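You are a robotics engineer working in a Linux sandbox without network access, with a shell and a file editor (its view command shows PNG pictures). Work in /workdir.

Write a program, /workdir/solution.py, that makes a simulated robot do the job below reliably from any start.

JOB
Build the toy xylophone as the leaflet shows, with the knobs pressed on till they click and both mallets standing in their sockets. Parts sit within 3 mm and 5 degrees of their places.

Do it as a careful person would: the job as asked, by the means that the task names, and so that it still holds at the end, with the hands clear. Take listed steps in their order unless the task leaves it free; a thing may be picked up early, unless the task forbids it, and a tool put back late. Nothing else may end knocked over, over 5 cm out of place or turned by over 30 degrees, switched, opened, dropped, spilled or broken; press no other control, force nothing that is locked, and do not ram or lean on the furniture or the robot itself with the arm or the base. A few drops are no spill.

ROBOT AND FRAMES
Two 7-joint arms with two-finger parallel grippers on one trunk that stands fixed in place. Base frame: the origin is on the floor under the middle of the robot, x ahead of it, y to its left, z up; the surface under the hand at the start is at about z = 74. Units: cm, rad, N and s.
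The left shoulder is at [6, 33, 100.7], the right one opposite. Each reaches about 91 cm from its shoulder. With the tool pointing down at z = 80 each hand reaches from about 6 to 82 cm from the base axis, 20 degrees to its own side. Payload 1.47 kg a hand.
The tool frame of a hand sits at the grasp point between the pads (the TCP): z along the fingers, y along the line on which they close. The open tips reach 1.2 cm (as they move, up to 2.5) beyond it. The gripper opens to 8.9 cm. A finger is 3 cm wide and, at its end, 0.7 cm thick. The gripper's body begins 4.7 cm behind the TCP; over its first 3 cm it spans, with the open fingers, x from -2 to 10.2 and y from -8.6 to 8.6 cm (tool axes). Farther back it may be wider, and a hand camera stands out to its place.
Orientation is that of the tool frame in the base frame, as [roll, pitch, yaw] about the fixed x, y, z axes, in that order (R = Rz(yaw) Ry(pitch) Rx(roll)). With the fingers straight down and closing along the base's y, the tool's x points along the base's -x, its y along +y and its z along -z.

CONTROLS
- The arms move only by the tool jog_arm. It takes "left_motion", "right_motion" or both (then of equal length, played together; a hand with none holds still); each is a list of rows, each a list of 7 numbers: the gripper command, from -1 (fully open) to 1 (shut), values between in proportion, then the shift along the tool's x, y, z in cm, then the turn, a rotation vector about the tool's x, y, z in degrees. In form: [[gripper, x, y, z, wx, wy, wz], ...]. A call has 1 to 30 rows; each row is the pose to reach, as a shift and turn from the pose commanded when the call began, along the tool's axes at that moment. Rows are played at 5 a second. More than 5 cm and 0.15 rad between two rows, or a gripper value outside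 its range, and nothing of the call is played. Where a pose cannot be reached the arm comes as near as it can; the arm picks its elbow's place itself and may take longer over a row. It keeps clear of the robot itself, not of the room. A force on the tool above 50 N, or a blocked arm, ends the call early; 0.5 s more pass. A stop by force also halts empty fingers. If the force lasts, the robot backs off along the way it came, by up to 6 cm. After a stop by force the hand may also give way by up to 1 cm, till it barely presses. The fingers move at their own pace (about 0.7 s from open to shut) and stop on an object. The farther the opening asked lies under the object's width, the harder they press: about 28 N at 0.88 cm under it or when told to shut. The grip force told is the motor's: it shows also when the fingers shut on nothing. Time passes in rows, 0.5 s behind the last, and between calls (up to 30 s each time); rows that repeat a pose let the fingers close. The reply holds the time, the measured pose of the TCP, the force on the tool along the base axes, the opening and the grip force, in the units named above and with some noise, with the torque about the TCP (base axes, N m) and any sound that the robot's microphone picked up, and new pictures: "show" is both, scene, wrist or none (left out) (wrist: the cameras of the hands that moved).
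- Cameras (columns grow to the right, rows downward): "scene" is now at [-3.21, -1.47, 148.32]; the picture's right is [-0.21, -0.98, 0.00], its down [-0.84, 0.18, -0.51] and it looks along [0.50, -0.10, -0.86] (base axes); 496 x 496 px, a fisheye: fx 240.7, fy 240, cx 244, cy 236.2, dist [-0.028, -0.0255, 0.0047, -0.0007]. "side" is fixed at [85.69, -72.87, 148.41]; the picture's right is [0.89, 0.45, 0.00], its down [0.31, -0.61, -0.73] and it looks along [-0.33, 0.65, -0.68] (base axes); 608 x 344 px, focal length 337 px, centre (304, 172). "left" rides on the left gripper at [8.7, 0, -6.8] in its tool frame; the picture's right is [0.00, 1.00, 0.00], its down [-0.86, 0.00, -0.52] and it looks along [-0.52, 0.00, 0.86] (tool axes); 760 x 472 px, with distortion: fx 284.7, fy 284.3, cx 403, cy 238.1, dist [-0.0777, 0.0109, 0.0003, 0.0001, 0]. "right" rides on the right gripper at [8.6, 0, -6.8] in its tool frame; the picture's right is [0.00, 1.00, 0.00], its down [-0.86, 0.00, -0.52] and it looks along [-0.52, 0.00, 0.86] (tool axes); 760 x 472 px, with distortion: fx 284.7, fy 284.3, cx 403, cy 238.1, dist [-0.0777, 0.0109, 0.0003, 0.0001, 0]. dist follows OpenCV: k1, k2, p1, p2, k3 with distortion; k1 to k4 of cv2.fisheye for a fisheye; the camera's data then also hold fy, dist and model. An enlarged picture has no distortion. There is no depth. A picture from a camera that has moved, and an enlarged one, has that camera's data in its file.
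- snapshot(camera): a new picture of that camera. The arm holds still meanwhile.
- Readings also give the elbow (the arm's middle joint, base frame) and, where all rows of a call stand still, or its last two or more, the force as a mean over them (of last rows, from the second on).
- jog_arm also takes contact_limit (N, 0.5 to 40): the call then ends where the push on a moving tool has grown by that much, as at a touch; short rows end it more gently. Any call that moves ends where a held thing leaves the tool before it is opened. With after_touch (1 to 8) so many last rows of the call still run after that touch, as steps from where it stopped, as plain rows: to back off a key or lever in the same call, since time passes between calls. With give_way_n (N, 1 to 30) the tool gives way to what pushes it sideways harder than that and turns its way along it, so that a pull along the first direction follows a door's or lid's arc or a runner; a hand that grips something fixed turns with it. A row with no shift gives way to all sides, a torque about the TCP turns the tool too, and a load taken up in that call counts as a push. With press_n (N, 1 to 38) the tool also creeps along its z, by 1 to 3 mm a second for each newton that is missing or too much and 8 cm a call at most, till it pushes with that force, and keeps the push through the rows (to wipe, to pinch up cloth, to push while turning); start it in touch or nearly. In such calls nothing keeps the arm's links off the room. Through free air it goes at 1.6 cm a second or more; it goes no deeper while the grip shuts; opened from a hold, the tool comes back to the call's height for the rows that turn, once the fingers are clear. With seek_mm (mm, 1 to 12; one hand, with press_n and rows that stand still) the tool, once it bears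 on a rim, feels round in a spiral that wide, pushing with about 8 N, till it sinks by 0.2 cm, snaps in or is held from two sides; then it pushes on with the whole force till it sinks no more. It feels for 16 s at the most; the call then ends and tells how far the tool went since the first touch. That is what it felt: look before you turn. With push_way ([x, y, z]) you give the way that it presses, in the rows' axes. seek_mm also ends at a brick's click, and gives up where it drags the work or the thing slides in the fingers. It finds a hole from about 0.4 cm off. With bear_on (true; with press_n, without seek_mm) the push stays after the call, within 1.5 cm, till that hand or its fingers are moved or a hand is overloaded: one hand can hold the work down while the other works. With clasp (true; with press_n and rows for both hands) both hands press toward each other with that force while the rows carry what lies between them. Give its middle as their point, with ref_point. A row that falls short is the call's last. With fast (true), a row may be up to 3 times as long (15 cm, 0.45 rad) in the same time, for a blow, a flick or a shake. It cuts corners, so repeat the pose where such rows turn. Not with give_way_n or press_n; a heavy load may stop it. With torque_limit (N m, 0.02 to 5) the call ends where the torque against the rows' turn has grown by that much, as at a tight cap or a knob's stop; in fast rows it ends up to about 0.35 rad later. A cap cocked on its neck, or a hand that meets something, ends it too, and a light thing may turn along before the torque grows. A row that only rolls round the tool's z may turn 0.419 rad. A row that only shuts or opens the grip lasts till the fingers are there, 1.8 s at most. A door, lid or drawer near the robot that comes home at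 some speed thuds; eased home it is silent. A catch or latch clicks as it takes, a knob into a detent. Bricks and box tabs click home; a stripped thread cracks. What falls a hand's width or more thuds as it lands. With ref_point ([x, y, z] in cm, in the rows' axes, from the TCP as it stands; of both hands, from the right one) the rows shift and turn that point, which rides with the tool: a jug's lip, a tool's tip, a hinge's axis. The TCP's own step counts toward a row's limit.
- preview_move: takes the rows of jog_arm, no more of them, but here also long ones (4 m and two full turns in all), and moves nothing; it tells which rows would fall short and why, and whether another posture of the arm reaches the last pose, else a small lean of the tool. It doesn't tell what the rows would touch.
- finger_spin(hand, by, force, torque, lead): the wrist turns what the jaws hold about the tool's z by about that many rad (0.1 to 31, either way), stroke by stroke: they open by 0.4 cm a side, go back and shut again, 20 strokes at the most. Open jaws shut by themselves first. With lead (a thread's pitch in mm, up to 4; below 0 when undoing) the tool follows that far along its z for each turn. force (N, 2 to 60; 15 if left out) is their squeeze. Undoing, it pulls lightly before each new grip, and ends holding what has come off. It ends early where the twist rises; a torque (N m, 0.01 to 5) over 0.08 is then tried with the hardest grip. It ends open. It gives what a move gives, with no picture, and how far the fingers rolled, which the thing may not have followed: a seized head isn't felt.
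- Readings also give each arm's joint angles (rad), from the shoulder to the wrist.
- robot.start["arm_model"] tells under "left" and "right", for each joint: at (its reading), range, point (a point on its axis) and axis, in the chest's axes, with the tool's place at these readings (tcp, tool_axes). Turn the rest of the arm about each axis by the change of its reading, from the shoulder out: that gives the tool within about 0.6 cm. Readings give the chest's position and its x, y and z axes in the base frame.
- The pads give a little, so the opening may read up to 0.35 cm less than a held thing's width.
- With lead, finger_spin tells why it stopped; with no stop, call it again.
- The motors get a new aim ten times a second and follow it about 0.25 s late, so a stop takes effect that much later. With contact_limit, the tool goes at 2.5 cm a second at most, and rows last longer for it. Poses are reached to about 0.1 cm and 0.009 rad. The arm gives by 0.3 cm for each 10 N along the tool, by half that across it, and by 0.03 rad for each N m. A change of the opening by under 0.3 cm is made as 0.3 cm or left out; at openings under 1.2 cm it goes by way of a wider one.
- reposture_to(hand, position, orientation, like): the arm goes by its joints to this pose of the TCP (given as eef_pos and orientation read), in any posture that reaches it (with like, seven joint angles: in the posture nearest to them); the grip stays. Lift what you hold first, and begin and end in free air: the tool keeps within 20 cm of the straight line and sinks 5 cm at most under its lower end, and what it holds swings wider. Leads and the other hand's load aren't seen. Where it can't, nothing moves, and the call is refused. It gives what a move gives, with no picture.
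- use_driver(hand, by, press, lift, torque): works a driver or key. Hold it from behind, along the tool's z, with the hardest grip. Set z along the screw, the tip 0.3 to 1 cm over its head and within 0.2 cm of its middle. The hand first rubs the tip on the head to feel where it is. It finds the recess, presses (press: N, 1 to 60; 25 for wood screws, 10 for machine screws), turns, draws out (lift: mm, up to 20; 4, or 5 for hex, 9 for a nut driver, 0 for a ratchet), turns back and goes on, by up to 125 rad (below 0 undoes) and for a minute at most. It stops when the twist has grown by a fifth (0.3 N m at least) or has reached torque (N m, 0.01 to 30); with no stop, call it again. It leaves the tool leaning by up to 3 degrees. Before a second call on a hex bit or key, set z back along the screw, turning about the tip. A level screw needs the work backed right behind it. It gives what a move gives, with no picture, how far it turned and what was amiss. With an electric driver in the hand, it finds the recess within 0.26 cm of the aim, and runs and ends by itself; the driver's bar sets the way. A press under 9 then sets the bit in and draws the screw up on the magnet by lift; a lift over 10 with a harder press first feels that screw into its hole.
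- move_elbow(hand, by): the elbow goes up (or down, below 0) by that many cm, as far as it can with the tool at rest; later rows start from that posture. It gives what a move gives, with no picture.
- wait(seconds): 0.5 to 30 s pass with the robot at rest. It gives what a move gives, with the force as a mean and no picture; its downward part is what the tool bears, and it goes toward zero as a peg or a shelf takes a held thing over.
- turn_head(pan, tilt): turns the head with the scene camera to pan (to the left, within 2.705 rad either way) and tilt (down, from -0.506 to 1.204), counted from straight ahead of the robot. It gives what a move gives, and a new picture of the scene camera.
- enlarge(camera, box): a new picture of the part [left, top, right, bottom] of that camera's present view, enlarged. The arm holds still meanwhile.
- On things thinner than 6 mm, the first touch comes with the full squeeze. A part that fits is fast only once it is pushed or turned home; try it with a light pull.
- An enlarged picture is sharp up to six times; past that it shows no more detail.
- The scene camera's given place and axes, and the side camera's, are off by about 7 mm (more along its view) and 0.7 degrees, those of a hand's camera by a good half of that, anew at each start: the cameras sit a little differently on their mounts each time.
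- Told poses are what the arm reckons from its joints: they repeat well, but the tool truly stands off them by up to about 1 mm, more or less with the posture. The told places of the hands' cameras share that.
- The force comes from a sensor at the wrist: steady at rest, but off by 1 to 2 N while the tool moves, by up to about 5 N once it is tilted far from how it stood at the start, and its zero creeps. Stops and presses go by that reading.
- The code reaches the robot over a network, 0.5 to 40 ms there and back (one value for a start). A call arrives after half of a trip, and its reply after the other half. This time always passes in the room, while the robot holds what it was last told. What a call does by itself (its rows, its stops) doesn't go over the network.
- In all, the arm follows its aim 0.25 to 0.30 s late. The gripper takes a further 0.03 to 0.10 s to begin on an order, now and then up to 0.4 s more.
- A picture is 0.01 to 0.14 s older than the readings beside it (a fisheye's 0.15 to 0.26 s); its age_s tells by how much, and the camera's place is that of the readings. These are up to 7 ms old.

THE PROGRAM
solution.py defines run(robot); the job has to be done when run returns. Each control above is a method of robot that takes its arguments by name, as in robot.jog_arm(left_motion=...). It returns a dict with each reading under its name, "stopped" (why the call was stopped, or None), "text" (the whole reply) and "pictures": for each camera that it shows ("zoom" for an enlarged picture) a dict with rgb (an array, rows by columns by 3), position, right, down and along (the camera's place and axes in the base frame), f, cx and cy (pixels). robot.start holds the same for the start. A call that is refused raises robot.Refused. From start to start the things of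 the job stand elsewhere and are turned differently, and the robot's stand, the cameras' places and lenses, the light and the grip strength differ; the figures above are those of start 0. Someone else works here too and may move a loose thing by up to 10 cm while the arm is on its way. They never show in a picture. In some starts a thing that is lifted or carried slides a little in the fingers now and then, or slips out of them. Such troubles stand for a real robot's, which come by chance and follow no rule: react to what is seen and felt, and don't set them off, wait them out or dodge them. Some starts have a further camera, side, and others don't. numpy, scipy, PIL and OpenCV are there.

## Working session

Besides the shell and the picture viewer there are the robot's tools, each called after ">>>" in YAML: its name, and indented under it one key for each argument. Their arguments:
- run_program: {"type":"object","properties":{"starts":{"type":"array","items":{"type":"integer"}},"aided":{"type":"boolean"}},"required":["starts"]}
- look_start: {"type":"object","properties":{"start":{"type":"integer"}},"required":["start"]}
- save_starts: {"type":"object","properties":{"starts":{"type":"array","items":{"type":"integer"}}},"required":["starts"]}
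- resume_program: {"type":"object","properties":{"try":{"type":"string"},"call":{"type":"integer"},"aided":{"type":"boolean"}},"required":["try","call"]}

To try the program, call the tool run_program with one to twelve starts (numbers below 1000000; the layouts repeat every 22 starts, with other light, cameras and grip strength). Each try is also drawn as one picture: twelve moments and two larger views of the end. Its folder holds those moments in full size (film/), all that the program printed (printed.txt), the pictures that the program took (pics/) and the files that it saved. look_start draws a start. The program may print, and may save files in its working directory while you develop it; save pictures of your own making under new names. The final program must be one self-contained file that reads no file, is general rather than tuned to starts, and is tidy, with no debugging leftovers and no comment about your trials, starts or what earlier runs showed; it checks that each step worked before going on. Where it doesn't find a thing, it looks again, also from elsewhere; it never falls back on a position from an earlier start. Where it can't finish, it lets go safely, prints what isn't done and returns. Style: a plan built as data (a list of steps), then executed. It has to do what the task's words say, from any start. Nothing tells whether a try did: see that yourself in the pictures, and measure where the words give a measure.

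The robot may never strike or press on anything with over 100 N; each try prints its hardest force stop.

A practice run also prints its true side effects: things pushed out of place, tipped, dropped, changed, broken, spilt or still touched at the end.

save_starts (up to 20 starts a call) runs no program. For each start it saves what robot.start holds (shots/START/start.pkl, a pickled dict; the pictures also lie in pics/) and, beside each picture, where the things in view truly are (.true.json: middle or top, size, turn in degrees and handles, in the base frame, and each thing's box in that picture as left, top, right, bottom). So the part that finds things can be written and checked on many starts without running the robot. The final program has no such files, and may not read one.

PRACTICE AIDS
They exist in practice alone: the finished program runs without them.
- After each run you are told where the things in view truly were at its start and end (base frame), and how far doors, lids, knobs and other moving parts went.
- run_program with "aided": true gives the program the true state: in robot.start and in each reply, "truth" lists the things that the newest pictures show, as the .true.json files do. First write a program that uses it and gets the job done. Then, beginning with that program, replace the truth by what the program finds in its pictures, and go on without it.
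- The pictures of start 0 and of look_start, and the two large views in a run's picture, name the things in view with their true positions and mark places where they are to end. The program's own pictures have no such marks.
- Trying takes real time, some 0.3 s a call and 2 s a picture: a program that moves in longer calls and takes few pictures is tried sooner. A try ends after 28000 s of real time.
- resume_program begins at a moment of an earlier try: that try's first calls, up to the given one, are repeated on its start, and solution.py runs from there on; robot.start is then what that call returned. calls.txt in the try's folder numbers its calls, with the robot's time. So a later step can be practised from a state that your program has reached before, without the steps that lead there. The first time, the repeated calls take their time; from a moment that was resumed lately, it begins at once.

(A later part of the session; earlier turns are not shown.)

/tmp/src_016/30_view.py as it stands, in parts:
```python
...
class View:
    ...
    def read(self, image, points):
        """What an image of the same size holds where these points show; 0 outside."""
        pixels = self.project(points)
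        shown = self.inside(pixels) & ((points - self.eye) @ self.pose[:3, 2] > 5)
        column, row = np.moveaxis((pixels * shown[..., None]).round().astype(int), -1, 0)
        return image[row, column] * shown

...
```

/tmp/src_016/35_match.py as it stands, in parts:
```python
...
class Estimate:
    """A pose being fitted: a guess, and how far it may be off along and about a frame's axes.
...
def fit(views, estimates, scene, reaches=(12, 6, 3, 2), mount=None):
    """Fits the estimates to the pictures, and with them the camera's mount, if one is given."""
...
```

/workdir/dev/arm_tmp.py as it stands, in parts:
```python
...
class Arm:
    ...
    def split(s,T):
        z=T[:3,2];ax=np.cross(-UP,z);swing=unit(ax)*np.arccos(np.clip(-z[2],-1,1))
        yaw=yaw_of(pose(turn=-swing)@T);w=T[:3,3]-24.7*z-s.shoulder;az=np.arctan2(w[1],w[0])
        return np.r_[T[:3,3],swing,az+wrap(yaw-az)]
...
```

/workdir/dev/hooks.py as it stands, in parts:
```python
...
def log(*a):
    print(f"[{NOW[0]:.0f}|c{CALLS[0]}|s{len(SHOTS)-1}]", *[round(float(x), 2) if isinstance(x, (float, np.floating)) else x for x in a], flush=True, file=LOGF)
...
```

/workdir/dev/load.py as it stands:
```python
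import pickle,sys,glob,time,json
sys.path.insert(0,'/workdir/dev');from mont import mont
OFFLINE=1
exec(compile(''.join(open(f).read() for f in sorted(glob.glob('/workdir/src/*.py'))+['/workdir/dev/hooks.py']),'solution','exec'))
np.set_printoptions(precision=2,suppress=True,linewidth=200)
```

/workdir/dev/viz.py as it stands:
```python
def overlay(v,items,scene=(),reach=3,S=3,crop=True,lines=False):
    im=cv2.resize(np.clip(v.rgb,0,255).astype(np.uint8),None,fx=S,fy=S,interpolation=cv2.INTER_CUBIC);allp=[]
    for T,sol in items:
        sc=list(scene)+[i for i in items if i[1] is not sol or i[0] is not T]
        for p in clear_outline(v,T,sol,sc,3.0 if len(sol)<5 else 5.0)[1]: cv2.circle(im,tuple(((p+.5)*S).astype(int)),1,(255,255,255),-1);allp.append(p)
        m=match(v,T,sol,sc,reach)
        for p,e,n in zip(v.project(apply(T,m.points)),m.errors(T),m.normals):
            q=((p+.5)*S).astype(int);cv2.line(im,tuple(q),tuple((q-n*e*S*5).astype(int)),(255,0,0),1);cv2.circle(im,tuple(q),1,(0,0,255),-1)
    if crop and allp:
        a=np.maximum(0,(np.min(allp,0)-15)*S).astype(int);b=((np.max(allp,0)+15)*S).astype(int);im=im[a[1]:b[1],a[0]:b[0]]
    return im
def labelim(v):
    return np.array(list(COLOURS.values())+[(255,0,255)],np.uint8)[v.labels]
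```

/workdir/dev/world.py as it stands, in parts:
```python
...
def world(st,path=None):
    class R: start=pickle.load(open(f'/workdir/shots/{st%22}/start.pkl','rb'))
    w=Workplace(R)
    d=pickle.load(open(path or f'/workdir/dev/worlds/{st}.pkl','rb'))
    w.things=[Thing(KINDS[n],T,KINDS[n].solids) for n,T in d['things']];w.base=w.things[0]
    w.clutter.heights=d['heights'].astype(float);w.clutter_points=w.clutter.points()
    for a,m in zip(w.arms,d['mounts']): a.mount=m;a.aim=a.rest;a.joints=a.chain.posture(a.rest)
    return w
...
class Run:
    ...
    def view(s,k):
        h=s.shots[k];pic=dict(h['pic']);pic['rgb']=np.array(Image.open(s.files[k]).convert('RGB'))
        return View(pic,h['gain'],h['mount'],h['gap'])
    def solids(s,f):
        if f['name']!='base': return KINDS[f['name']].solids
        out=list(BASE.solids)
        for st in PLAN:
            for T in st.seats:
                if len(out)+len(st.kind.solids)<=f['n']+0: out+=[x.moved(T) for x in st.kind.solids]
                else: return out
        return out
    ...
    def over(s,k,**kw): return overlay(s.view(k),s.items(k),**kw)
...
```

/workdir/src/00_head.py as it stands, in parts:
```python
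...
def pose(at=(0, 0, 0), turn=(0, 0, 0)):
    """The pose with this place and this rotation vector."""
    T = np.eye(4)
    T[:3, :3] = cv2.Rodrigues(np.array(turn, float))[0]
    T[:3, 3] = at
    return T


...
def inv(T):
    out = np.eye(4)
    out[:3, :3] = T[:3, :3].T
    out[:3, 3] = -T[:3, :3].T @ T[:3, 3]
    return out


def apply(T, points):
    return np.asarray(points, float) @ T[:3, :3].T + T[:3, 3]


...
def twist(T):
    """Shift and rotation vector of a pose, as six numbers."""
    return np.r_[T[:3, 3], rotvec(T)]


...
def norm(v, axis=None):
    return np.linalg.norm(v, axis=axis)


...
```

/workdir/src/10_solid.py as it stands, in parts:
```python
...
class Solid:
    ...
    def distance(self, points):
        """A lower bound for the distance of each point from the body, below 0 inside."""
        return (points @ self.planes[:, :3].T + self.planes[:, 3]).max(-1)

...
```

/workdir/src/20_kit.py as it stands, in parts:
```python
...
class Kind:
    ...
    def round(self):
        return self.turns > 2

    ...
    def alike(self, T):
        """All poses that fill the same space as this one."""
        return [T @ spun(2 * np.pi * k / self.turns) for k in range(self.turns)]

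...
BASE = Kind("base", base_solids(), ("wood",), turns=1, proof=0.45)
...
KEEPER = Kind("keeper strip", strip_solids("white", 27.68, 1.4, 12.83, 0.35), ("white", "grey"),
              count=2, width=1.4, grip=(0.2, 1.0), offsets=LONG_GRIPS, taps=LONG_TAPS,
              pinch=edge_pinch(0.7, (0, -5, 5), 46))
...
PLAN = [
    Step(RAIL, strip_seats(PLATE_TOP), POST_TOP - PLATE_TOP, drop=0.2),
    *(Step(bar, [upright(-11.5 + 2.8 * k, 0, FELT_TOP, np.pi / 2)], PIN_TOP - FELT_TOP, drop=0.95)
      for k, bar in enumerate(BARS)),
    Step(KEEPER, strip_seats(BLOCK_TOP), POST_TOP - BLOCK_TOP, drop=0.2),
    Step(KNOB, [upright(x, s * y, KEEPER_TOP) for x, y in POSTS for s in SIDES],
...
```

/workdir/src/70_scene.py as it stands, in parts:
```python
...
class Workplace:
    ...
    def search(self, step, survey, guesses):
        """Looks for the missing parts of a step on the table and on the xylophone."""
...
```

>>> run_program:
  starts: [36,39,41,43,44,45,46,47,51,60,55,57]

```text
start 36: the program ran to its end; ended at 860 s after 458 calls; force stops 0; side effects: none; picture: runs/018_start36/film.png
truly, at the start (base frame, cm): xylophone base middle [53.8, -4.1, 77.2], turned -92.0 degrees; brown rail middle [67.0, 11.0, 75.5], turned -89.0 degrees; brown rail middle [65.8, -18.6, 75.5], turned -94.0 degrees; red bar middle [53.8, 24.4, 74.5], turned -84.0 degrees; orange bar middle [41.0, -32.6, 74.5], turned -13.0 degrees; yellow bar middle [52.9, 40.5, 74.5], turned 179.0 degrees; green bar middle [46.5, 16.6, 74.5], turned -86.0 degrees; teal bar middle [79.8, -46.1, 74.5], turned 55.0 degrees; blue bar middle [56.3, -24.6, 74.5], turned -100.0 degrees; purple bar middle [66.1, 42.4, 74.5], turned -68.0 degrees; pink bar middle [54.9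, -33.8, 74.5], turned -80.0 degrees; white keeper strip middle [72.8, 16.2, 74.5], turned -93.0 degrees; white keeper strip middle [70.7, -19.5, 74.5], turned -94.0 degrees; mallet middle [60.9, -42.9, 82.0], turned 107.0 degrees; mallet middle [66.2, -41.2, 82.0], turned 107.0 degrees; black knob middle [65.6, 31.7, 74.8], turned -82.0 degrees
truly, at the end (base frame, cm): xylophone base middle [53.8, -4.1, 77.2], turned -92.0 degrees; brown rail middle [57.3, -2.5, 77.1], turned -96.0 degrees; brown rail middle [50.4, -2.2, 77.1], turned -88.0 degrees; red bar middle [54.2, 7.3, 77.4], turned -92.0 degrees; orange bar middle [54.1, 4.6, 77.4], turned -92.0 degrees; yellow bar middle [54.0, 1.8, 77.4], turned 88.0 degrees; green bar middle [54.0, -1.1, 77.4], turned -92.0 degrees; teal bar middle [53.8, -3.8, 77.4], turned 88.0 degrees; blue bar middle [53.7, -6.6, 77.4], turned -92.0 degrees; purple bar middle [53.5, -9.4, 77.4], turned -93.0 degrees; pink bar middle [53.5, -12.2, 77.4], turned -92.0 degrees; white keeper strip middle [50.4, -2.2, 79.0], turned 92.0 degrees; white keeper strip middle [57.3, -2.5, 79.0], turned -96.0 degrees; mallet middle [55.4, -19.0, 83.1], turned 143.0 degrees; mallet middle [51.4, -18.8, 83.1], turned 117.0 degrees; black knob middle [58.7, 10.3, 80.4], turned -176.0 degrees
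Setback: the purple bar is not where it was.
The xylophone is built.

start 39: the program ran to its end; ended at 758 s after 421 calls; force stops 0; side effects: none; picture: runs/018_start39/film.png
truly, at the start (base frame, cm): xylophone base middle [50.3, -3.0, 77.2], turned -83.0 degrees; brown rail middle [70.2, 14.1, 75.5], turned -87.0 degrees; brown rail middle [68.4, -20.9, 75.5], turned -91.0 degrees; red bar middle [56.5, 23.7, 74.5], turned -91.0 degrees; orange bar middle [50.9, -35.8, 74.5], turned -105.0 degrees; yellow bar middle [47.0, 33.5, 74.5], turned 15.0 degrees; green bar middle [45.2, 18.5, 74.5], turned -83.0 degrees; teal bar middle [47.5, -45.8, 74.5], turned -68.0 degrees; blue bar middle [51.9, -25.5, 74.5], turned 88.0 degrees; purple bar middle [60.1, 33.0, 74.5], turned -138.0 degrees; pink bar middle [79.6, -38.9, 74.5], turned -26.0 degrees; white keeper strip middle [74.5, 14.0, 74.5], turned -91.0 degrees; white keeper strip middle [73.1, -16.4, 74.5], turned -85.0 degrees; mallet middle [64.3, -42.9, 82.0], turned 104.0 degrees; mallet middle [69.8, -41.6, 82.0], turned 104.0 degrees; black knob middle [72.9, 39.0, 74.8], turned -176.0 degrees
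truly, at the end (base frame, cm): xylophone base middle [50.3, -3.0, 77.2], turned -83.0 degrees; brown rail middle [46.6, -1.7, 77.1], turned 101.0 degrees; brown rail middle [53.5, -0.8, 77.1], turned -87.0 degrees; red bar middle [48.8, 8.5, 77.4], turned -83.0 degrees; orange bar middle [49.2, 5.7, 77.4], turned -83.0 degrees; yellow bar middle [49.5, 2.9, 77.4], turned 98.0 degrees; green bar middle [49.9, 0.2, 77.4], turned -83.0 degrees; teal bar middle [50.3, -2.6, 77.4], turned -83.0 degrees; blue bar middle [50.6, -5.4, 77.4], turned 97.0 degrees; purple bar middle [50.9, -8.2, 77.4], turned -83.0 degrees; pink bar middle [51.4, -10.9, 77.4], turned -83.0 degrees; white keeper strip middle [46.7, -1.7, 79.0], turned 101.0 degrees; white keeper strip middle [53.5, -0.8, 79.0], turned 93.0 degrees; mallet middle [50.3, -17.7, 83.1], turned 54.0 degrees; mallet middle [54.2, -17.4, 83.1], turned 55.0 degrees; black knob middle [49.1, -14.3, 80.4], turned 104.0 degrees
The xylophone is built.

start 41: the program ran to its end; ended at 871 s after 464 calls; force stops 0; side effects: none; picture: runs/018_start41/film.png
truly, at the start (base frame, cm): xylophone base middle [44.3, -4.3, 77.2], turned 60.0 degrees; brown rail middle [68.7, 11.3, 75.5], turned -88.0 degrees; brown rail middle [66.6, -20.1, 75.5], turned -90.0 degrees; red bar middle [55.9, 44.6, 74.5], turned 124.0 degrees; orange bar middle [42.8, -31.1, 74.5], turned -162.0 degrees; yellow bar middle [58.9, 29.1, 74.5], turned 172.0 degrees; green bar middle [59.4, 17.6, 74.5], turned -90.0 degrees; teal bar middle [58.0, -41.2, 74.5], turned -139.0 degrees; blue bar middle [78.1, -51.0, 74.5], turned -56.0 degrees; purple bar middle [43.3, 24.7, 74.5], turned 76.0 degrees; pink bar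 middle [60.1, -28.9, 74.5], turned -38.0 degrees; white keeper strip middle [75.0, 12.6, 74.5], turned 84.0 degrees; white keeper strip middle [72.2, -18.6, 74.5], turned -101.0 degrees; mallet middle [71.2, -39.2, 82.0], turned 92.0 degrees; mallet middle [76.8, -39.0, 82.0], turned 92.0 degrees; black knob middle [67.7, 38.5, 74.8], turned -143.0 degrees
truly, at the end (base frame, cm): xylophone base middle [44.2, -4.4, 77.2], turned 60.0 degrees; brown rail middle [40.3, -4.1, 77.1], turned -124.0 degrees; brown rail middle [46.3, -7.6, 77.1], turned -116.0 degrees; red bar middle [38.5, -14.3, 77.4], turned 61.0 degrees; orange bar middle [39.9, -11.9, 77.4], turned -120.0 degrees; yellow bar middle [41.3, -9.5, 77.4], turned 60.0 degrees; green bar middle [42.7, -7.1, 77.4], turned -120.0 degrees; teal bar middle [44.1, -4.7, 77.4], turned -119.0 degrees; blue bar middle [45.4, -2.2, 77.4], turned -120.0 degrees; purple bar middle [46.9, 0.2, 77.4], turned 60.0 degrees; pink bar middle [48.2, 2.7, 77.4], turned -120.0 degrees; white keeper strip middle [40.4, -4.1, 79.0], turned -124.0 degrees; white keeper strip middle [46.4, -7.6, 79.0], turned -116.0 degrees; mallet middle [53.5, 7.5, 83.1], turned 111.0 degrees; mallet middle [50.0, 9.3, 83.1], turned 84.0 degrees; black knob middle [52.0, 4.0, 80.4], turned 71.0 degrees
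Setback: the fingers did not get hold of the keeper strip.
The xylophone is built.

start 43: the program ran to its end; ended at 936 s after 489 calls; force stops 0; side effects: none; picture: runs/018_start43/film.png
truly, at the start (base frame, cm): xylophone base middle [43.4, -4.7, 77.2], turned 2.0 degrees; brown rail middle [67.6, 5.7, 75.5], turned -89.0 degrees; brown rail middle [68.0, -25.0, 75.5], turned -88.0 degrees; red bar middle [35.8, 17.1, 74.5], turned -76.0 degrees; orange bar middle [51.3, -40.7, 74.5], turned -82.0 degrees; yellow bar middle [63.6, 39.9, 74.5], turned 145.0 degrees; green bar middle [53.9, 14.8, 74.5], turned 62.0 degrees; teal bar middle [58.0, -45.9, 74.5], turned -89.0 degrees; blue bar middle [61.8, -52.4, 74.5], turned -97.0 degrees; purple bar middle [43.3, 37.7, 74.5], turned 47.0 degrees; pink bar middle [50.9, -23.1, 74.5], turned 66.0 degrees; white keeper strip middle [72.1, 9.1, 74.5], turned -86.0 degrees; white keeper strip middle [73.7, -23.6, 74.5], turned -92.0 degrees; mallet middle [73.8, -46.5, 82.0], turned 112.0 degrees; mallet middle [78.9, -44.4, 82.0], turned 112.0 degrees; black knob middle [60.1, 23.2, 74.8], turned 33.0 degrees
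truly, at the end (base frame, cm): xylophone base middle [43.3, -4.7, 77.2], turned 3.0 degrees; brown rail middle [41.5, -1.4, 77.1], turned -1.0 degrees; brown rail middle [41.8, -8.3, 77.1], turned -173.0 degrees; red bar middle [31.8, -5.2, 77.4], turned -178.0 degrees; orange bar middle [34.6, -5.2, 77.4], turned 3.0 degrees; yellow bar middle [37.5, -5.0, 77.4], turned 3.0 degrees; green bar middle [40.2, -4.9, 77.4], turned 3.0 degrees; teal bar middle [43.0, -4.8, 77.4], turned 3.0 degrees; blue bar middle [45.8, -4.6, 77.4], turned 3.0 degrees; purple bar middle [48.6, -4.5, 77.4], turned 3.0 degrees; pink bar middle [51.4, -4.3, 77.4], turned -177.0 degrees; white keeper strip middle [41.5, -1.4, 79.0], turned 178.0 degrees; white keeper strip middle [41.8, -8.3, 79.0], turned -173.0 degrees; mallet middle [58.4, -6.1, 83.1], turned 140.0 degrees; mallet middle [57.8, -2.2, 83.1], turned -134.0 degrees; black knob middle [54.3, -1.7, 80.4], turned -3.0 degrees
Setback: the fingers did not get hold of the rail.
The xylophone is built.

start 44: the program ran to its end; ended at 1035 s after 522 calls; force stops 0; side effects: none; picture: runs/018_start44/film.png
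truly, at the start (base frame, cm): xylophone base middle [45.3, -2.7, 77.2], turned -156.0 degrees; brown rail middle [69.1, 14.4, 75.5], turned -94.0 degrees; brown rail middle [70.7, -19.7, 75.5], turned -91.0 degrees; red bar middle [40.5, 18.9, 74.5], turned -86.0 degrees; orange bar middle [56.5, -35.4, 74.5], turned -89.0 degrees; yellow bar middle [87.5, 26.6, 74.5], turned -29.0 degrees; green bar middle [54.7, 41.5, 74.5], turned 65.0 degrees; teal bar middle [52.0, -45.2, 74.5], turned -59.0 degrees; blue bar middle [60.0, -24.8, 74.5], turned -84.0 degrees; purple bar middle [59.4, 30.1, 74.5], turned 141.0 degrees; pink bar middle [49.4, -30.7, 74.5], turned -86.0 degrees; white keeper strip middle [74.4, 13.1, 74.5], turned -89.0 degrees; white keeper strip middle [75.8, -19.0, 74.5], turned -93.0 degrees; mallet middle [67.4, -39.3, 82.0], turned 97.0 degrees; mallet middle [72.9, -38.7, 82.0], turned 97.0 degrees; black knob middle [59.9, 18.0, 74.8], turned 140.0 degrees
truly, at the end (base frame, cm): xylophone base middle [45.3, -2.7, 77.2], turned -156.0 degrees; brown rail middle [45.5, 1.2, 77.1], turned -152.0 degrees; brown rail middle [48.3, -5.1, 77.1], turned -160.0 degrees; red bar middle [55.9, 2.1, 77.4], turned -156.0 degrees; orange bar middle [53.3, 0.9, 77.4], turned 25.0 degrees; yellow bar middle [50.7, -0.2, 77.4], turned -156.0 degrees; green bar middle [48.2, -1.4, 77.4], turned 24.0 degrees; teal bar middle [45.6, -2.5, 77.4], turned 25.0 degrees; blue bar middle [43.1, -3.7, 77.4], turned 24.0 degrees; purple bar middle [40.5, -4.9, 77.4], turned 25.0 degrees; pink bar middle [38.0, -6.0, 77.4], turned 24.0 degrees; white keeper strip middle [45.5, 1.2, 79.0], turned -152.0 degrees; white keeper strip middle [48.3, -5.1, 79.0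], turned 20.0 degrees; mallet middle [32.9, -10.6, 83.1], turned 106.0 degrees; mallet middle [31.1, -7.1, 83.1], turned -120.0 degrees; black knob middle [56.7, 7.2, 80.4], turned 15.0 degrees
Setback: the fingers did not get hold of the rail.
Setback: the fingers did not get hold of the rail.
The xylophone is built.

start 45: the program ran to its end; ended at 917 s after 484 calls; force stops 0; side effects: none; picture: runs/018_start45/film.png
truly, at the start (base frame, cm): xylophone base middle [55.8, -3.6, 77.2], turned -93.0 degrees; brown rail middle [70.1, 17.4, 75.5], turned -87.0 degrees; brown rail middle [66.6, -13.2, 75.5], turned -89.0 degrees; red bar middle [53.7, 23.0, 74.5], turned -93.0 degrees; orange bar middle [44.0, -32.5, 74.5], turned -97.0 degrees; yellow bar middle [51.3, 46.1, 74.5], turned 116.0 degrees; green bar middle [57.7, 17.1, 74.5], turned -95.0 degrees; teal bar middle [54.7, -42.6, 74.5], turned 71.0 degrees; blue bar middle [48.3, -25.6, 74.5], turned -98.0 degrees; purple bar middle [49.3, 32.0, 74.5], turned -101.0 degrees; pink bar middle [83.2, -26.2, 74.5], turned 91.0 degrees; white keeper strip middle [77.6, 8.1, 74.5], turned -89.0 degrees; white keeper strip middle [72.2, -18.8, 74.5], turned -85.0 degrees; mallet middle [72.0, -40.3, 82.0], turned 84.0 degrees; mallet middle [77.6, -40.9, 82.0], turned 84.0 degrees; black knob middle [66.0, 42.8, 74.8], turned 113.0 degrees
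truly, at the end (base frame, cm): xylophone base middle [55.8, -3.6, 77.2], turned -93.0 degrees; brown rail middle [52.5, -1.7, 77.1], turned -89.0 degrees; brown rail middle [59.4, -2.1, 77.1], turned -97.0 degrees; red bar middle [56.5, 7.9, 77.4], turned -93.0 degrees; orange bar middle [56.3, 5.1, 77.4], turned -93.0 degrees; yellow bar middle [56.2, 2.3, 77.4], turned 88.0 degrees; green bar middle [56.1, -0.5, 77.4], turned -93.0 degrees; teal bar middle [55.9, -3.2, 77.4], turned 87.0 degrees; blue bar middle [55.8, -6.0, 77.4], turned -93.0 degrees; purple bar middle [55.6, -8.9, 77.4], turned -93.0 degrees; pink bar middle [55.5, -11.7, 77.4], turned 87.0 degrees; white keeper strip middle [52.5, -1.7, 79.0], turned -89.0 degrees; white keeper strip middle [59.4, -2.1, 79.0], turned -97.0 degrees; mallet middle [57.2, -18.5, 83.1], turned 35.0 degrees; mallet middle [52.9, -18.3, 83.1], turned 99.0 degrees; black knob middle [52.7, -14.6, 80.4], turned -23.0 degrees
Setback: the red bar is not in the fingers as it should be.
The xylophone is built.

start 46: the program ran to its end; ended at 788 s after 435 calls; force stops 0; side effects: none; picture: runs/018_start46/film.png
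truly, at the start (base frame, cm): xylophone base middle [57.7, -4.0, 77.2], turned -86.0 degrees; brown rail middle [53.5, 37.3, 75.5], turned 15.0 degrees; brown rail middle [68.9, -20.0, 75.5], turned -92.0 degrees; red bar middle [47.5, 23.1, 74.5], turned -84.0 degrees; orange bar middle [60.9, -32.9, 74.5], turned 0.0 degrees; yellow bar middle [50.6, 29.3, 74.5], turned 97.0 degrees; green bar middle [54.5, 16.6, 74.5], turned -85.0 degrees; teal bar middle [42.2, -42.6, 74.5], turned 64.0 degrees; blue bar middle [40.5, -16.8, 74.5], turned -121.0 degrees; purple bar middle [64.7, 22.2, 74.5], turned 1.0 degrees; pink bar middle [89.7, -42.6, 74.5], turned 99.0 degrees; white keeper strip middle [73.9, 11.6, 74.5], turned -89.0 degrees; white keeper strip middle [74.0, -19.7, 74.5], turned -87.0 degrees; mallet middle [69.4, -39.1, 82.0], turned 94.0 degrees; mallet middle [75.0, -38.6, 82.0], turned 94.0 degrees; black knob middle [71.5, 42.4, 74.8], turned -63.0 degrees
truly, at the end (base frame, cm): xylophone base middle [57.7, -4.0, 77.2], turned -86.0 degrees; brown rail middle [54.1, -2.6, 77.1], turned -82.0 degrees; brown rail middle [61.0, -2.0, 77.1], turned -90.0 degrees; red bar middle [57.0, 7.5, 77.4], turned -86.0 degrees; orange bar middle [57.1, 4.7, 77.4], turned 94.0 degrees; yellow bar middle [57.4, 1.9, 77.4], turned 94.0 degrees; green bar middle [57.5, -0.9, 77.4], turned -86.0 degrees; teal bar middle [57.7, -3.7, 77.4], turned 94.0 degrees; blue bar middle [57.9, -6.5, 77.4], turned -86.0 degrees; purple bar middle [58.1, -9.3, 77.4], turned 94.0 degrees; pink bar middle [58.3, -12.1, 77.4], turned 94.0 degrees; white keeper strip middle [54.2, -2.6, 79.0], turned 98.0 degrees; white keeper strip middle [61.1, -2.1, 79.0], turned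 90.0 degrees; mallet middle [60.9, -18.5, 83.1], turned 94.0 degrees; mallet middle [56.9, -18.6, 83.1], turned 127.0 degrees; black knob middle [52.4, 10.2, 80.4], turned 145.0 degrees
The xylophone is built.

start 47: the program ran to its end; ended at 988 s after 537 calls; force stops 0; side effects: none; picture: runs/018_start47/film.png
truly, at the start (base frame, cm): xylophone base middle [57.7, 10.3, 77.2], turned -83.0 degrees; brown rail middle [69.7, 23.0, 75.5], turned -89.0 degrees; brown rail middle [70.7, -7.6, 75.5], turned -91.0 degrees; red bar middle [52.8, 33.6, 74.5], turned -90.0 degrees; orange bar middle [45.7, -28.3, 74.5], turned -76.0 degrees; yellow bar middle [73.6, 56.4, 74.5], turned -91.0 degrees; green bar middle [83.7, 37.4, 74.5], turned -141.0 degrees; teal bar middle [36.7, -34.9, 74.5], turned 89.0 degrees; blue bar middle [40.4, -9.1, 74.5], turned -58.0 degrees; purple bar middle [52.6, 41.3, 74.5], turned 81.0 degrees; pink bar middle [74.7, -39.3, 74.5], turned -138.0 degrees; white keeper strip middle [73.4, 24.0, 74.5], turned -92.0 degrees; white keeper strip middle [74.9, -5.4, 74.5], turned -85.0 degrees; mallet middle [67.7, -27.5, 82.0], turned 78.0 degrees; mallet middle [73.1, -28.7, 82.0], turned 78.0 degrees; black knob middle [67.5, 40.3, 74.8], turned 31.0 degrees
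truly, at the end (base frame, cm): xylophone base middle [57.8, 10.4, 77.2], turned -83.0 degrees; brown rail middle [61.0, 12.5, 77.1], turned 93.0 degrees; brown rail middle [54.1, 11.7, 77.1], turned 101.0 degrees; red bar middle [56.4, 21.8, 77.4], turned -83.0 degrees; orange bar middle [56.8, 19.1, 77.4], turned -83.0 degrees; yellow bar middle [57.1, 16.2, 77.4], turned -83.0 degrees; green bar middle [57.4, 13.6, 77.4], turned 97.0 degrees; teal bar middle [57.7, 10.8, 77.4], turned 98.0 degrees; blue bar middle [58.1, 8.0, 77.4], turned -83.0 degrees; purple bar middle [58.4, 5.2, 77.4], turned 97.0 degrees; pink bar middle [58.8, 2.5, 77.4], turned -83.0 degrees; white keeper strip middle [61.0, 12.5, 79.0], turned 93.0 degrees; white keeper strip middle [54.2, 11.6, 79.0], turned -79.0 degrees; mallet middle [61.7, -4.0, 83.1], turned 83.0 degrees; mallet middle [57.7, -4.5, 83.1], turned 97.0 degrees; black knob middle [61.6, -0.3, 80.4], turned -53.0 degrees
Setback: the keeper strip does not go into its seat.
The xylophone is built.

start 51: the program ran to its end; ended at 795 s after 439 calls; force stops 0; side effects: none; picture: runs/018_start51/film.png
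truly, at the start (base frame, cm): xylophone base middle [54.6, -6.1, 77.2], turned -101.0 degrees; brown rail middle [70.6, 12.7, 75.5], turned -91.0 degrees; brown rail middle [68.0, -21.0, 75.5], turned -88.0 degrees; red bar middle [57.3, 15.9, 74.5], turned -98.0 degrees; orange bar middle [51.3, -41.1, 74.5], turned -84.0 degrees; yellow bar middle [57.9, 38.7, 74.5], turned -79.0 degrees; green bar middle [65.2, 29.3, 74.5], turned 90.0 degrees; teal bar middle [38.3, -48.1, 74.5], turned -76.0 degrees; blue bar middle [56.1, -27.5, 74.5], turned -95.0 degrees; purple bar middle [77.7, 39.4, 74.5], turned -170.0 degrees; pink bar middle [51.0, -32.4, 74.5], turned -89.0 degrees; white keeper strip middle [75.2, 6.4, 74.5], turned -88.0 degrees; white keeper strip middle [74.0, -24.4, 74.5], turned -85.0 degrees; mallet middle [71.4, -43.0, 82.0], turned 86.0 degrees; mallet middle [77.0, -43.4, 82.0], turned 86.0 degrees; black knob middle [44.6, 19.1, 74.8], turned -44.0 degrees
truly, at the end (base frame, cm): xylophone base middle [54.6, -6.1, 77.2], turned -101.0 degrees; brown rail middle [51.5, -3.7, 77.1], turned -97.0 degrees; brown rail middle [58.3, -5.1, 77.1], turned -105.0 degrees; red bar middle [56.9, 5.2, 77.4], turned -101.0 degrees; orange bar middle [56.2, 2.5, 77.4], turned -102.0 degrees; yellow bar middle [55.8, -0.3, 77.4], turned -102.0 degrees; green bar middle [55.2, -3.1, 77.4], turned 79.0 degrees; teal bar middle [54.7, -5.7, 77.4], turned -101.0 degrees; blue bar middle [54.0, -8.5, 77.4], turned -102.0 degrees; purple bar middle [53.6, -11.2, 77.4], turned 79.0 degrees; pink bar middle [53.0, -14.0, 77.4], turned -102.0 degrees; white keeper strip middle [51.5, -3.8, 79.0], turned 83.0 degrees; white keeper strip middle [58.3,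 -5.1, 79.0], turned -105.0 degrees; mallet middle [53.9, -21.1, 83.1], turned 74.0 degrees; mallet middle [50.0, -20.1, 83.1], turned 93.0 degrees; black knob middle [53.1, 8.9, 80.4], turned -96.0 degrees
The xylophone is built.

start 60: the program ran to its end; ended at 825 s after 441 calls; force stops 0; side effects: none; picture: runs/018_start60/film.png
truly, at the start (base frame, cm): xylophone base middle [57.5, -2.5, 77.2], turned -97.0 degrees; brown rail middle [69.3, 17.9, 75.5], turned -89.0 degrees; brown rail middle [70.7, -16.8, 75.5], turned -90.0 degrees; red bar middle [40.0, 18.6, 74.5], turned 96.0 degrees; orange bar middle [51.4, -32.3, 74.5], turned 178.0 degrees; yellow bar middle [50.3, 40.6, 74.5], turned -60.0 degrees; green bar middle [56.9, 19.8, 74.5], turned -74.0 degrees; teal bar middle [81.5, -40.9, 74.5], turned 5.0 degrees; blue bar middle [62.6, -26.9, 74.5], turned -95.0 degrees; purple bar middle [64.4, 32.1, 74.5], turned -173.0 degrees; pink bar middle [71.9, -46.1, 74.5], turned 90.0 degrees; white keeper strip middle [74.9, 14.3, 74.5], turned -93.0 degrees; white keeper strip middle [75.0, -19.3, 74.5], turned -87.0 degrees; mallet middle [70.0, -40.3, 82.0], turned 95.0 degrees; mallet middle [75.6, -39.8, 82.0], turned 95.0 degrees; black knob middle [88.8, 37.1, 74.8], turned 100.0 degrees
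truly, at the end (base frame, cm): xylophone base middle [57.6, -2.5, 77.2], turned -97.0 degrees; brown rail middle [54.4, -0.4, 77.1], turned 87.0 degrees; brown rail middle [61.3, -1.2, 77.1], turned -101.0 degrees; red bar middle [59.0, 8.9, 77.4], turned 83.0 degrees; orange bar middle [58.7, 6.1, 77.4], turned 83.0 degrees; yellow bar middle [58.4, 3.4, 77.4], turned -97.0 degrees; green bar middle [58.0, 0.5, 77.4], turned -97.0 degrees; teal bar middle [57.7, -2.2, 77.4], turned 83.0 degrees; blue bar middle [57.3, -4.9, 77.4], turned -97.0 degrees; purple bar middle [57.0, -7.7, 77.4], turned -97.0 degrees; pink bar middle [56.6, -10.5, 77.4], turned 84.0 degrees; white keeper strip middle [54.4, -0.4, 79.0], turned 87.0 degrees; white keeper strip middle [61.2, -1.3, 79.0], turned 79.0 degrees; mallet middle [57.9, -17.5, 83.1], turned 35.0 degrees; mallet middle [53.9, -16.7, 83.1], turned 107.0 degrees; black knob middle [58.7, -13.8, 80.4], turned 24.0 degrees
The xylophone is built.

start 55: the program ran to its end; ended at 759 s after 421 calls; force stops 0; side effects: none; picture: runs/018_start55/film.png
truly, at the start (base frame, cm): xylophone base middle [51.2, 7.3, 77.2], turned -96.0 degrees; brown rail middle [69.0, 23.5, 75.5], turned -90.0 degrees; brown rail middle [70.8, -8.6, 75.5], turned -95.0 degrees; red bar middle [51.1, 34.1, 74.5], turned -85.0 degrees; orange bar middle [50.7, -25.6, 74.5], turned -97.0 degrees; yellow bar middle [46.1, 49.7, 74.5], turned 154.0 degrees; green bar middle [48.8, 27.5, 74.5], turned -88.0 degrees; teal bar middle [50.2, -31.6, 74.5], turned 100.0 degrees; blue bar middle [61.6, -18.8, 74.5], turned 90.0 degrees; purple bar middle [68.3, 46.7, 74.5], turned 6.0 degrees; pink bar middle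 [65.5, -26.9, 74.5], turned 108.0 degrees; white keeper strip middle [74.9, 21.0, 74.5], turned -88.0 degrees; white keeper strip middle [75.9, -11.2, 74.5], turned 88.0 degrees; mallet middle [74.3, -30.2, 82.0], turned 88.0 degrees; mallet middle [79.9, -30.3, 82.0], turned 88.0 degrees; black knob middle [64.3, 19.2, 74.8], turned 40.0 degrees
truly, at the end (base frame, cm): xylophone base middle [51.2, 7.2, 77.2], turned -96.0 degrees; brown rail middle [54.8, 8.5, 77.1], turned -100.0 degrees; brown rail middle [47.9, 9.3, 77.1], turned -92.0 degrees; red bar middle [52.3, 18.6, 77.4], turned -97.0 degrees; orange bar middle [52.1, 15.8, 77.4], turned -96.0 degrees; yellow bar middle [51.8, 13.1, 77.4], turned 84.0 degrees; green bar middle [51.5, 10.3, 77.4], turned -96.0 degrees; teal bar middle [51.2, 7.5, 77.4], turned 84.0 degrees; blue bar middle [51.0, 4.7, 77.4], turned 84.0 degrees; purple bar middle [50.7, 2.0, 77.4], turned -96.0 degrees; pink bar middle [50.3, -0.9, 77.4], turned 84.0 degrees; white keeper strip middle [54.8, 8.5, 79.0], turned 80.0 degrees; white keeper strip middle [47.9, 9.3, 79.0], turned -92.0 degrees; mallet middle [51.7, -7.6, 83.1], turned 53.0 degrees; mallet middle [47.8, -7.0, 83.1], turned 97.0 degrees; black knob middle [57.0, 21.2, 80.4], turned -39.0 degrees
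The xylophone is built.

start 57: the program ran to its end; ended at 989 s after 530 calls; force stops 0; side effects: none; picture: runs/018_start57/film.png
truly, at the start (base frame, cm): xylophone base middle [57.1, 8.3, 77.2], turned -91.0 degrees; brown rail middle [68.3, 24.6, 75.5], turned -96.0 degrees; brown rail middle [68.9, -8.0, 75.5], turned -98.0 degrees; red bar middle [53.9, 34.2, 74.5], turned -95.0 degrees; orange bar middle [44.9, -22.4, 74.5], turned -18.0 degrees; yellow bar middle [59.5, 52.6, 74.5], turned 146.0 degrees; green bar middle [53.9, 29.2, 74.5], turned -89.0 degrees; teal bar middle [65.7, -30.9, 74.5], turned 58.0 degrees; blue bar middle [57.1, -14.0, 74.5], turned -81.0 degrees; purple bar middle [58.8, 40.6, 74.5], turned -73.0 degrees; pink bar middle [58.5, -22.8, 74.5], turned -88.0 degrees; white keeper strip middle [75.0, 24.1, 74.5], turned -96.0 degrees; white keeper strip middle [74.6, -10.8, 74.5], turned -91.0 degrees; mallet middle [82.3, -25.5, 82.0], turned 66.0 degrees; mallet middle [87.4, -27.8, 82.0], turned 66.0 degrees; black knob middle [69.2, 42.2, 74.8], turned -4.0 degrees
truly, at the end (base frame, cm): xylophone base middle [57.2, 8.3, 77.2], turned -91.0 degrees; brown rail middle [60.7, 9.9, 77.1], turned 85.0 degrees; brown rail middle [53.8, 10.1, 77.1], turned -87.0 degrees; red bar middle [57.6, 19.7, 77.4], turned -91.0 degrees; orange bar middle [57.5, 17.0, 77.4], turned 88.0 degrees; yellow bar middle [57.4, 14.2, 77.4], turned 88.0 degrees; green bar middle [57.3, 11.4, 77.4], turned -91.0 degrees; teal bar middle [57.3, 8.6, 77.4], turned 89.0 degrees; blue bar middle [57.2, 5.9, 77.4], turned -91.0 degrees; purple bar middle [57.1, 3.0, 77.4], turned -91.0 degrees; pink bar middle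 [57.1, 0.2, 77.4], turned -91.0 degrees; white keeper strip middle [60.8, 9.9, 79.0], turned -95.0 degrees; white keeper strip middle [53.8, 10.0, 79.0], turned 93.0 degrees; mallet middle [59.0, -6.3, 83.1], turned 28.0 degrees; mallet middle [54.9, -6.2, 83.1], turned 72.0 degrees; black knob middle [54.4, -2.8, 80.4], turned 174.0 degrees
Setback: the red bar is not in the fingers as it should be.
Setback: the left arm was stopped: stopped in row 4 (left hand): the held thing left the tool; the commanded pose is now the measured one.
The xylophone is built.
```

```bash
cd /workdir; for s in 36 39 41 43 44 45 46 47 51 55 57 60; do f=runs/018_start$s/log.txt; echo "== $s snaps $(grep -c 'heard: snap' $f) other: $(grep ' ! ' $f | grep -v 'heard: snap' | cut -c1-150 | sed 's/  */ /g' | head -4 | tr '\n' ';')"; awk '/MOVE/{k=substr($3,1,2); printf "%s", (n?" |":""); n=0} / lower /{if($3!=0.95 && $3!=0.2 && !(k=="kn"&&$3<0.5) && !(k=="ma"&&$3<0.2)) {printf " %s:%s",k,$3;n=1}} / tap /{if($4>0.35||k!="kn") {printf " %s:t%s",k,$4;n=1}} END{print ""}' $f; done; grep -h -B4 TROUBLE runs/018_start*/log.txt | cut -c1-130 | grep -v "misfit\|  base"
```

```text
== 36 snaps 4 other: 
 kn:0.53 | kn:0.56 | kn:0.63 |
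== 39 snaps 4 other: 
 kn:0.53 | kn:0.55 |
== 41 snaps 4 other: [441|c235|s68] ! right stopped in row 5 (right hand): the held thing left the tool; the commanded pose is now the measured one [] [-0.5 0.6 0.7];
 kn:0.53 |
== 43 snaps 4 other: [147|c62|s21] ! left stopped in row 5 (left hand): the held thing left the tool; the commanded pose is now the measured one [] [ 0.3 -0.4 0.3];
 kn:0.55 | kn:0.58 |
== 44 snaps 4 other: [147|c62|s21] ! left stopped in row 5 (left hand): the held thing left the tool; the commanded pose is now the measured one [] [ 0.3 -0.2 -0.1];[254|c102|s36] ! left stopped in row 5 (left hand): the held thing left the tool; the commanded pose is now the measured one [] [-0.2 -0.2 0. ];
 ke:1.52 | kn:0.53 | kn:0.54 | kn:0.57 |
== 45 snaps 4 other: 
 te:1.28 | kn:0.54 |
== 46 snaps 4 other: 
 kn:0.6 | kn:0.77 kn:0.65 kn:0.62 |
== 47 snaps 4 other: 
 ke:1.41 ke:1.75 ke:1.74 ke:1.98 ke:1.98 ke:1.36 | ke:1.05 ke:1.37 | kn:0.67 kn:0.61 kn:0.59 | kn:0.63 | kn:0.58 |
== 51 snaps 4 other: 
 or:1.02 | ke:1.66 | kn:0.53 |
== 55 snaps 4 other: 
 kn:0.73 | kn:0.53 |
== 57 snaps 4 other: [545|c284|s85] ! left stopped in row 4 (left hand): the held thing left the tool; the commanded pose is now the measured one [] [-0.1 -0.1 0.4];
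 re:1.39 | ke:1.74 | kn:0.57 | kn:0.64 | kn:0.72 | ma:2.33 |
== 60 snaps 4 other: 
 kn:0.55 | kn:0.55 |
[359|c186|s56]  seated 0.92 0.07 0.09 tilt 0.33 
[364|c188|s56] MOVE purple bar l c6 p0 o-0 66,43 >54,-9
[370|c191|s57]  at pick 0.0 [0. 0. 0. 0. 0. 0.] [1.5 1.5] wide 0.0
[370|c191|s57] TROUBLE the purple bar is not where it was
--
[428|c228|s67] MOVE keeper strip r c2 p10 o4 72,-19 >46,-8
[435|c231|s68]  at pick 0.98 [ 0.08  0.02  0.02 -0.07  0.01  0.05] [0.01 0.02] wide 0.98
[440|c234|s68]  gap 1.4 [0.  0.1 0.1]
[441|c235|s68]   ! right stopped in row 5 (right hand): the held thing left the tool; the commanded pose is now the measured one [
[441|c235|s68] TROUBLE the fingers did not get hold of the keeper strip
--
[132|c54|s20] MOVE rail l c4 p10 o4 s0.35 68,6 >41,-1
[141|c58|s21]  at pick 0.92 [-0.01  0.11  0.01 -0.01  0.    0.04] [0.01 0.02] wide 0.92
[146|c61|s21]  gap 1.4 [ 0.1 -0.2  0.3]
[147|c62|s21]   ! left stopped in row 5 (left hand): the held thing left the tool; the commanded pose is now the measured one [] [
[147|c62|s21] TROUBLE the fingers did not get hold of the rail
--
[134|c55|s20] MOVE rail l c4 p0 o4 69,14 >46,1
[141|c58|s21]  at pick 0.94 [-0.16  0.04  0.02  0.02 -0.01  0.45] [0.01 0.01] wide 0.94
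[146|c61|s21]  gap 1.4 [-0.3  0.   0.4]
[147|c62|s21]   ! left stopped in row 5 (left hand): the held thing left the tool; the commanded pose is now the measured one [] [
[147|c62|s21] TROUBLE the fingers did not get hold of the rail
--
[237|c95|s35] MOVE rail l c4 p10 o4 69,14 >46,1
[248|c98|s36]  at pick 0.94 [-0.03 -0.    0.    0.01  0.    0.06] [0.01 0.02] wide 0.94
[253|c101|s36]  gap 1.4 [0.5 0.2 1.8]
[254|c102|s36]   ! left stopped in row 5 (left hand): the held thing left the tool; the commanded pose is now the measured one [] 
[254|c102|s36] TROUBLE the fingers did not get hold of the rail
--
[172|c74|s25] MOVE red bar l c1 p0 o-0 54,23 >56,8
[178|c77|s26]  at pick 0.87 [-0.23 -0.03 -0.02 -0.   -0.03 -0.05] [0.02 0.01] wide 0.87
[183|c80|s26]  gap 2.44 [-0.2  0.   0. ]
[186|c82|s27]  held 0.29 [ 0.    0.02 -0.02  0.   -0.16 -2.01] true 
[186|c82|s27] TROUBLE the red bar is not in the fingers as it should be
--
[526|c283|s80]  held 0.93 [-0.02  0.   -0.06  0.    0.36  0.12] true 
[530|c286|s80]  lower 1.36
[531|c287|s80] TROUBLE the keeper strip does not go into its seat
--
[177|c76|s26] MOVE red bar l c2 p10 o-0 54,34 >57,20
[182|c79|s27]  at pick 0.93 [ 0.17 -0.22 -0.01 -0.   -0.03  0.11] [0.02 0.01] wide 0.93
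[187|c82|s27]  gap 2.39 [-0.1  0.2  0.5]
[190|c84|s28]  held 0.32 [ 0.    0.01 -0.01 -0.    0.08  0.3 ] true 
[190|c84|s28] TROUBLE the red bar is not in the fingers as it should be
--
[536|c278|s84]  at pick 0.98 [-0.05  0.12  0.02 -0.08  0.01  0.05] [0.01 0.01] wide 0.98
[541|c281|s84]  gap 1.41 [-0.1 -0.1  0.4]
[543|c283|s85]  held 0.81 [ 0.    0.02 -0.02 -0.    0.2   0.24] true 
[545|c284|s85]   ! left stopped in row 4 (left hand): the held thing left the tool; the commanded pose is now the measured one [] 
[545|c284|s85] TROUBLE the left arm was stopped: stopped in row 4 (left hand): the held thing left the tool; the commanded pose is
```

```bash
cd /workdir && cat > /tmp/a.py <<'E'
exec(open('/workdir/dev/world.py').read())
ims=[]
for n,k in (('018_start45',27),('018_start57',28),('016_start30',27)):
    R=Run(n);ims.append(R.over(k,S=1,crop=False)[0:330,230:560])
R=Run('018_start47')
b=[R.over(k,S=1,crop=False)[0:330,230:560] for k in (70,72,76)]
Image.fromarray(cv2.resize(np.vstack([np.hstack(ims),np.hstack(b)]),None,fx=1.3,fy=1.3,interpolation=cv2.INTER_CUBIC)).save('/workdir/dev/a.png')
E
python3 /tmp/a.py; grep " mount " runs/018_start47/log.txt; grep -A52 "MOVE keeper" runs/018_start47/log.txt | head -52 | cut -c1-80 | grep -v misfit | awk 'NR<=14 || /lower/'
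```

```text
[41|c17|s7] mount left [-0.18  0.11  0.47  0.12  0.27  0.17] [57.78 10.23 74.  ] -83.29 0.98
[81|c34|s15] mount right [ 0.01  0.19 -0.12 -0.12  0.11  0.09] [57.85 10.17 74.  ] -83.21 0.98
[469|c238|s66] MOVE keeper strip l c2 p0 o4 74,24 >61,12
[475|c241|s67]  at pick 0.98 [-0.07 -0.14  0.01  0.06 -0.   -0.01] [0.01 0.01] w
[480|c244|s67]  gap 1.4 [-0.3  0.8  0.3]
[483|c246|s68]  held 0.86 [-0.03  0.   -0.05  0.    0.01  0.18] true 
[487|c248|s69]   base 0.82 [-0.01  0.13  0.01]
[487|c248|s69]  held 0.93 [-0.03  0.   -0.04  0.    0.19  0.14] true 
[489|c250|s70]   base 0.77 [ 0.01 -0.01  0.05]
[489|c250|s70]  held 0.92 [-0.02  0.   -0.06  0.    0.24  0.14] true 
[492|c252|s70]  lower 1.41
[494|c254|s71]   base 0.77 [0.01 0.04 0.03]
[494|c254|s71]  held 0.93 [-0.03  0.   -0.05  0.    0.22  0.12] true 
[496|c256|s72]   base 0.77 [-0.02 -0.01  0.04]
[496|c256|s72]  held 0.93 [-0.02  0.   -0.06  0.    0.27  0.11] true 
[499|c258|s72]  lower 1.75
[507|c265|s74]  lower 1.74
[515|c272|s76]  lower 1.98
[522|c279|s78]  lower 1.98
[530|c286|s80]  lower 1.36
```

View /workdir/dev/a.png

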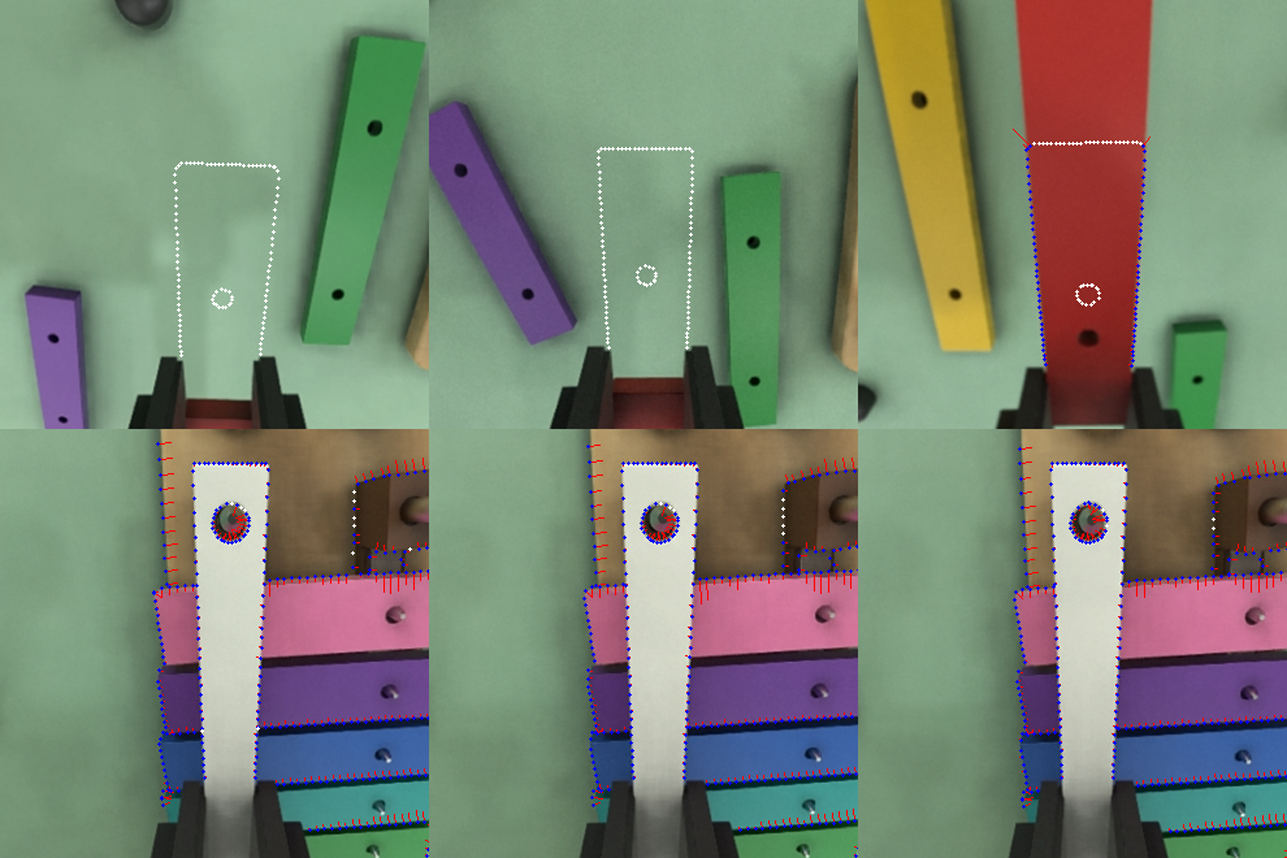

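```bash
cd /workdir && cat > /tmp/a.py <<'E'
exec(open('/workdir/dev/world.py').read())
import re
_match=match;WL=[1.0]
def match(view,T,solids,scene,reach):
    m=_match(view,T,solids,scene,reach)
    if len(solids)>len(BASE.solids)+5 and solids[0] is BASE.solids[0]:
        own=np.min([np.abs(s.distance(m.points)) for s in BASE.solids],0)<0.01
        m.weights=m.weights*np.where(own,1,WL[0]);m.n=own.sum()
    return m
rows=[]
for p in sorted(glob.glob('/workdir/runs/01[68]_*')):
    R=Run(p.split('/')[-1]);kind=None
    for l in open(R.path+'/log.txt'):
        if 'MOVE' in l: kind=l.split()[2];n=0
        if ']  lower' in l and kind=='keeper':
            n+=1
            if n>2: continue
            k=int(re.search(r'\|s(\d+)',l).group(1));f=R.shots[k]['fits'];v=R.view(k);out=[]
            for WL[0] in (1,.3,.1):
                e=[Estimate(x['guess'],x['spread'][:6],R.solids(x),x['frame']) for x in f];fit([v],e,[],(6,3,2))
                seat=min((T for s in PLAN[9].seats for T in KEEPER.alike(s)),key=lambda T:norm(twist(inv(e[1].pose@T)@e[0].pose)*[1,1,0,0,0,20]))
                ends=apply(inv(v.tool)@e[1].pose@seat,[(12.83,0,0),(-12.83,0,0)]);ends=ends[np.argsort(-ends[:,0])]
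                out.append(np.r_[ends[0,0],ends[:,1]])
            rows.append((float(l.split()[2]),p[-7:],out[1]-out[0],out[2]-out[0],e[1].doubt[5]*25))
rows.sort(key=lambda r:-r[0])
for r in rows:
    if r[0]>.3: print(*r[:4],round(r[4],2))
ok=[r for r in rows if r[0]<=.3]
print(len(ok),'ok rms',np.sqrt(np.mean([r[2]**2 for r in ok],0)),np.sqrt(np.mean([r[3]**2 for r in ok],0)),'max',np.abs([r[3] for r in ok]).max(0))
E
timeout 570 python3 /tmp/a.py
```

```text
1.75 start47 [-0.02  0.07  0.03] [-0.04  0.07  0.07] 0.2
1.74 start34 [-0.03 -0.03  0.06] [-0.04 -0.04  0.07] 0.09
1.74 start57 [-0.04  0.    0.03] [-0.08  0.    0.09] 0.18
1.66 start51 [-0.   -0.07 -0.05] [ 0.   -0.07 -0.06] 0.04
1.62 start26 [-0.04 -0.04 -0.02] [-0.03 -0.05 -0.06] 0.06
1.54 start27 [-0.08  0.01 -0.08] [-0.09  0.02  0.05] 0.16
1.52 start44 [-0.   -0.    0.01] [-0.    0.    0.02] 0.06
1.51 start26 [-0.04 -0.03 -0.01] [-0.04 -0.04 -0.04] 0.05
1.48 start42 [ 0.01 -0.1  -0.1 ] [ 0.01 -0.1  -0.11] 0.04
1.41 start47 [-0.02  0.08  0.02] [-0.04  0.08  0.06] 0.19
1.37 start47 [-0.02  0.07  0.03] [-0.04  0.07  0.07] 0.19
1.05 start47 [-0.02  0.07  0.02] [-0.05  0.07  0.1 ] 0.19
0.79 start35 [-0.03 -0.01  0.05] [-0.04 -0.01  0.09] 0.18
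46 ok rms [0.03 0.03 0.05] [0.04 0.03 0.06] max [0.15 0.1  0.18]
```

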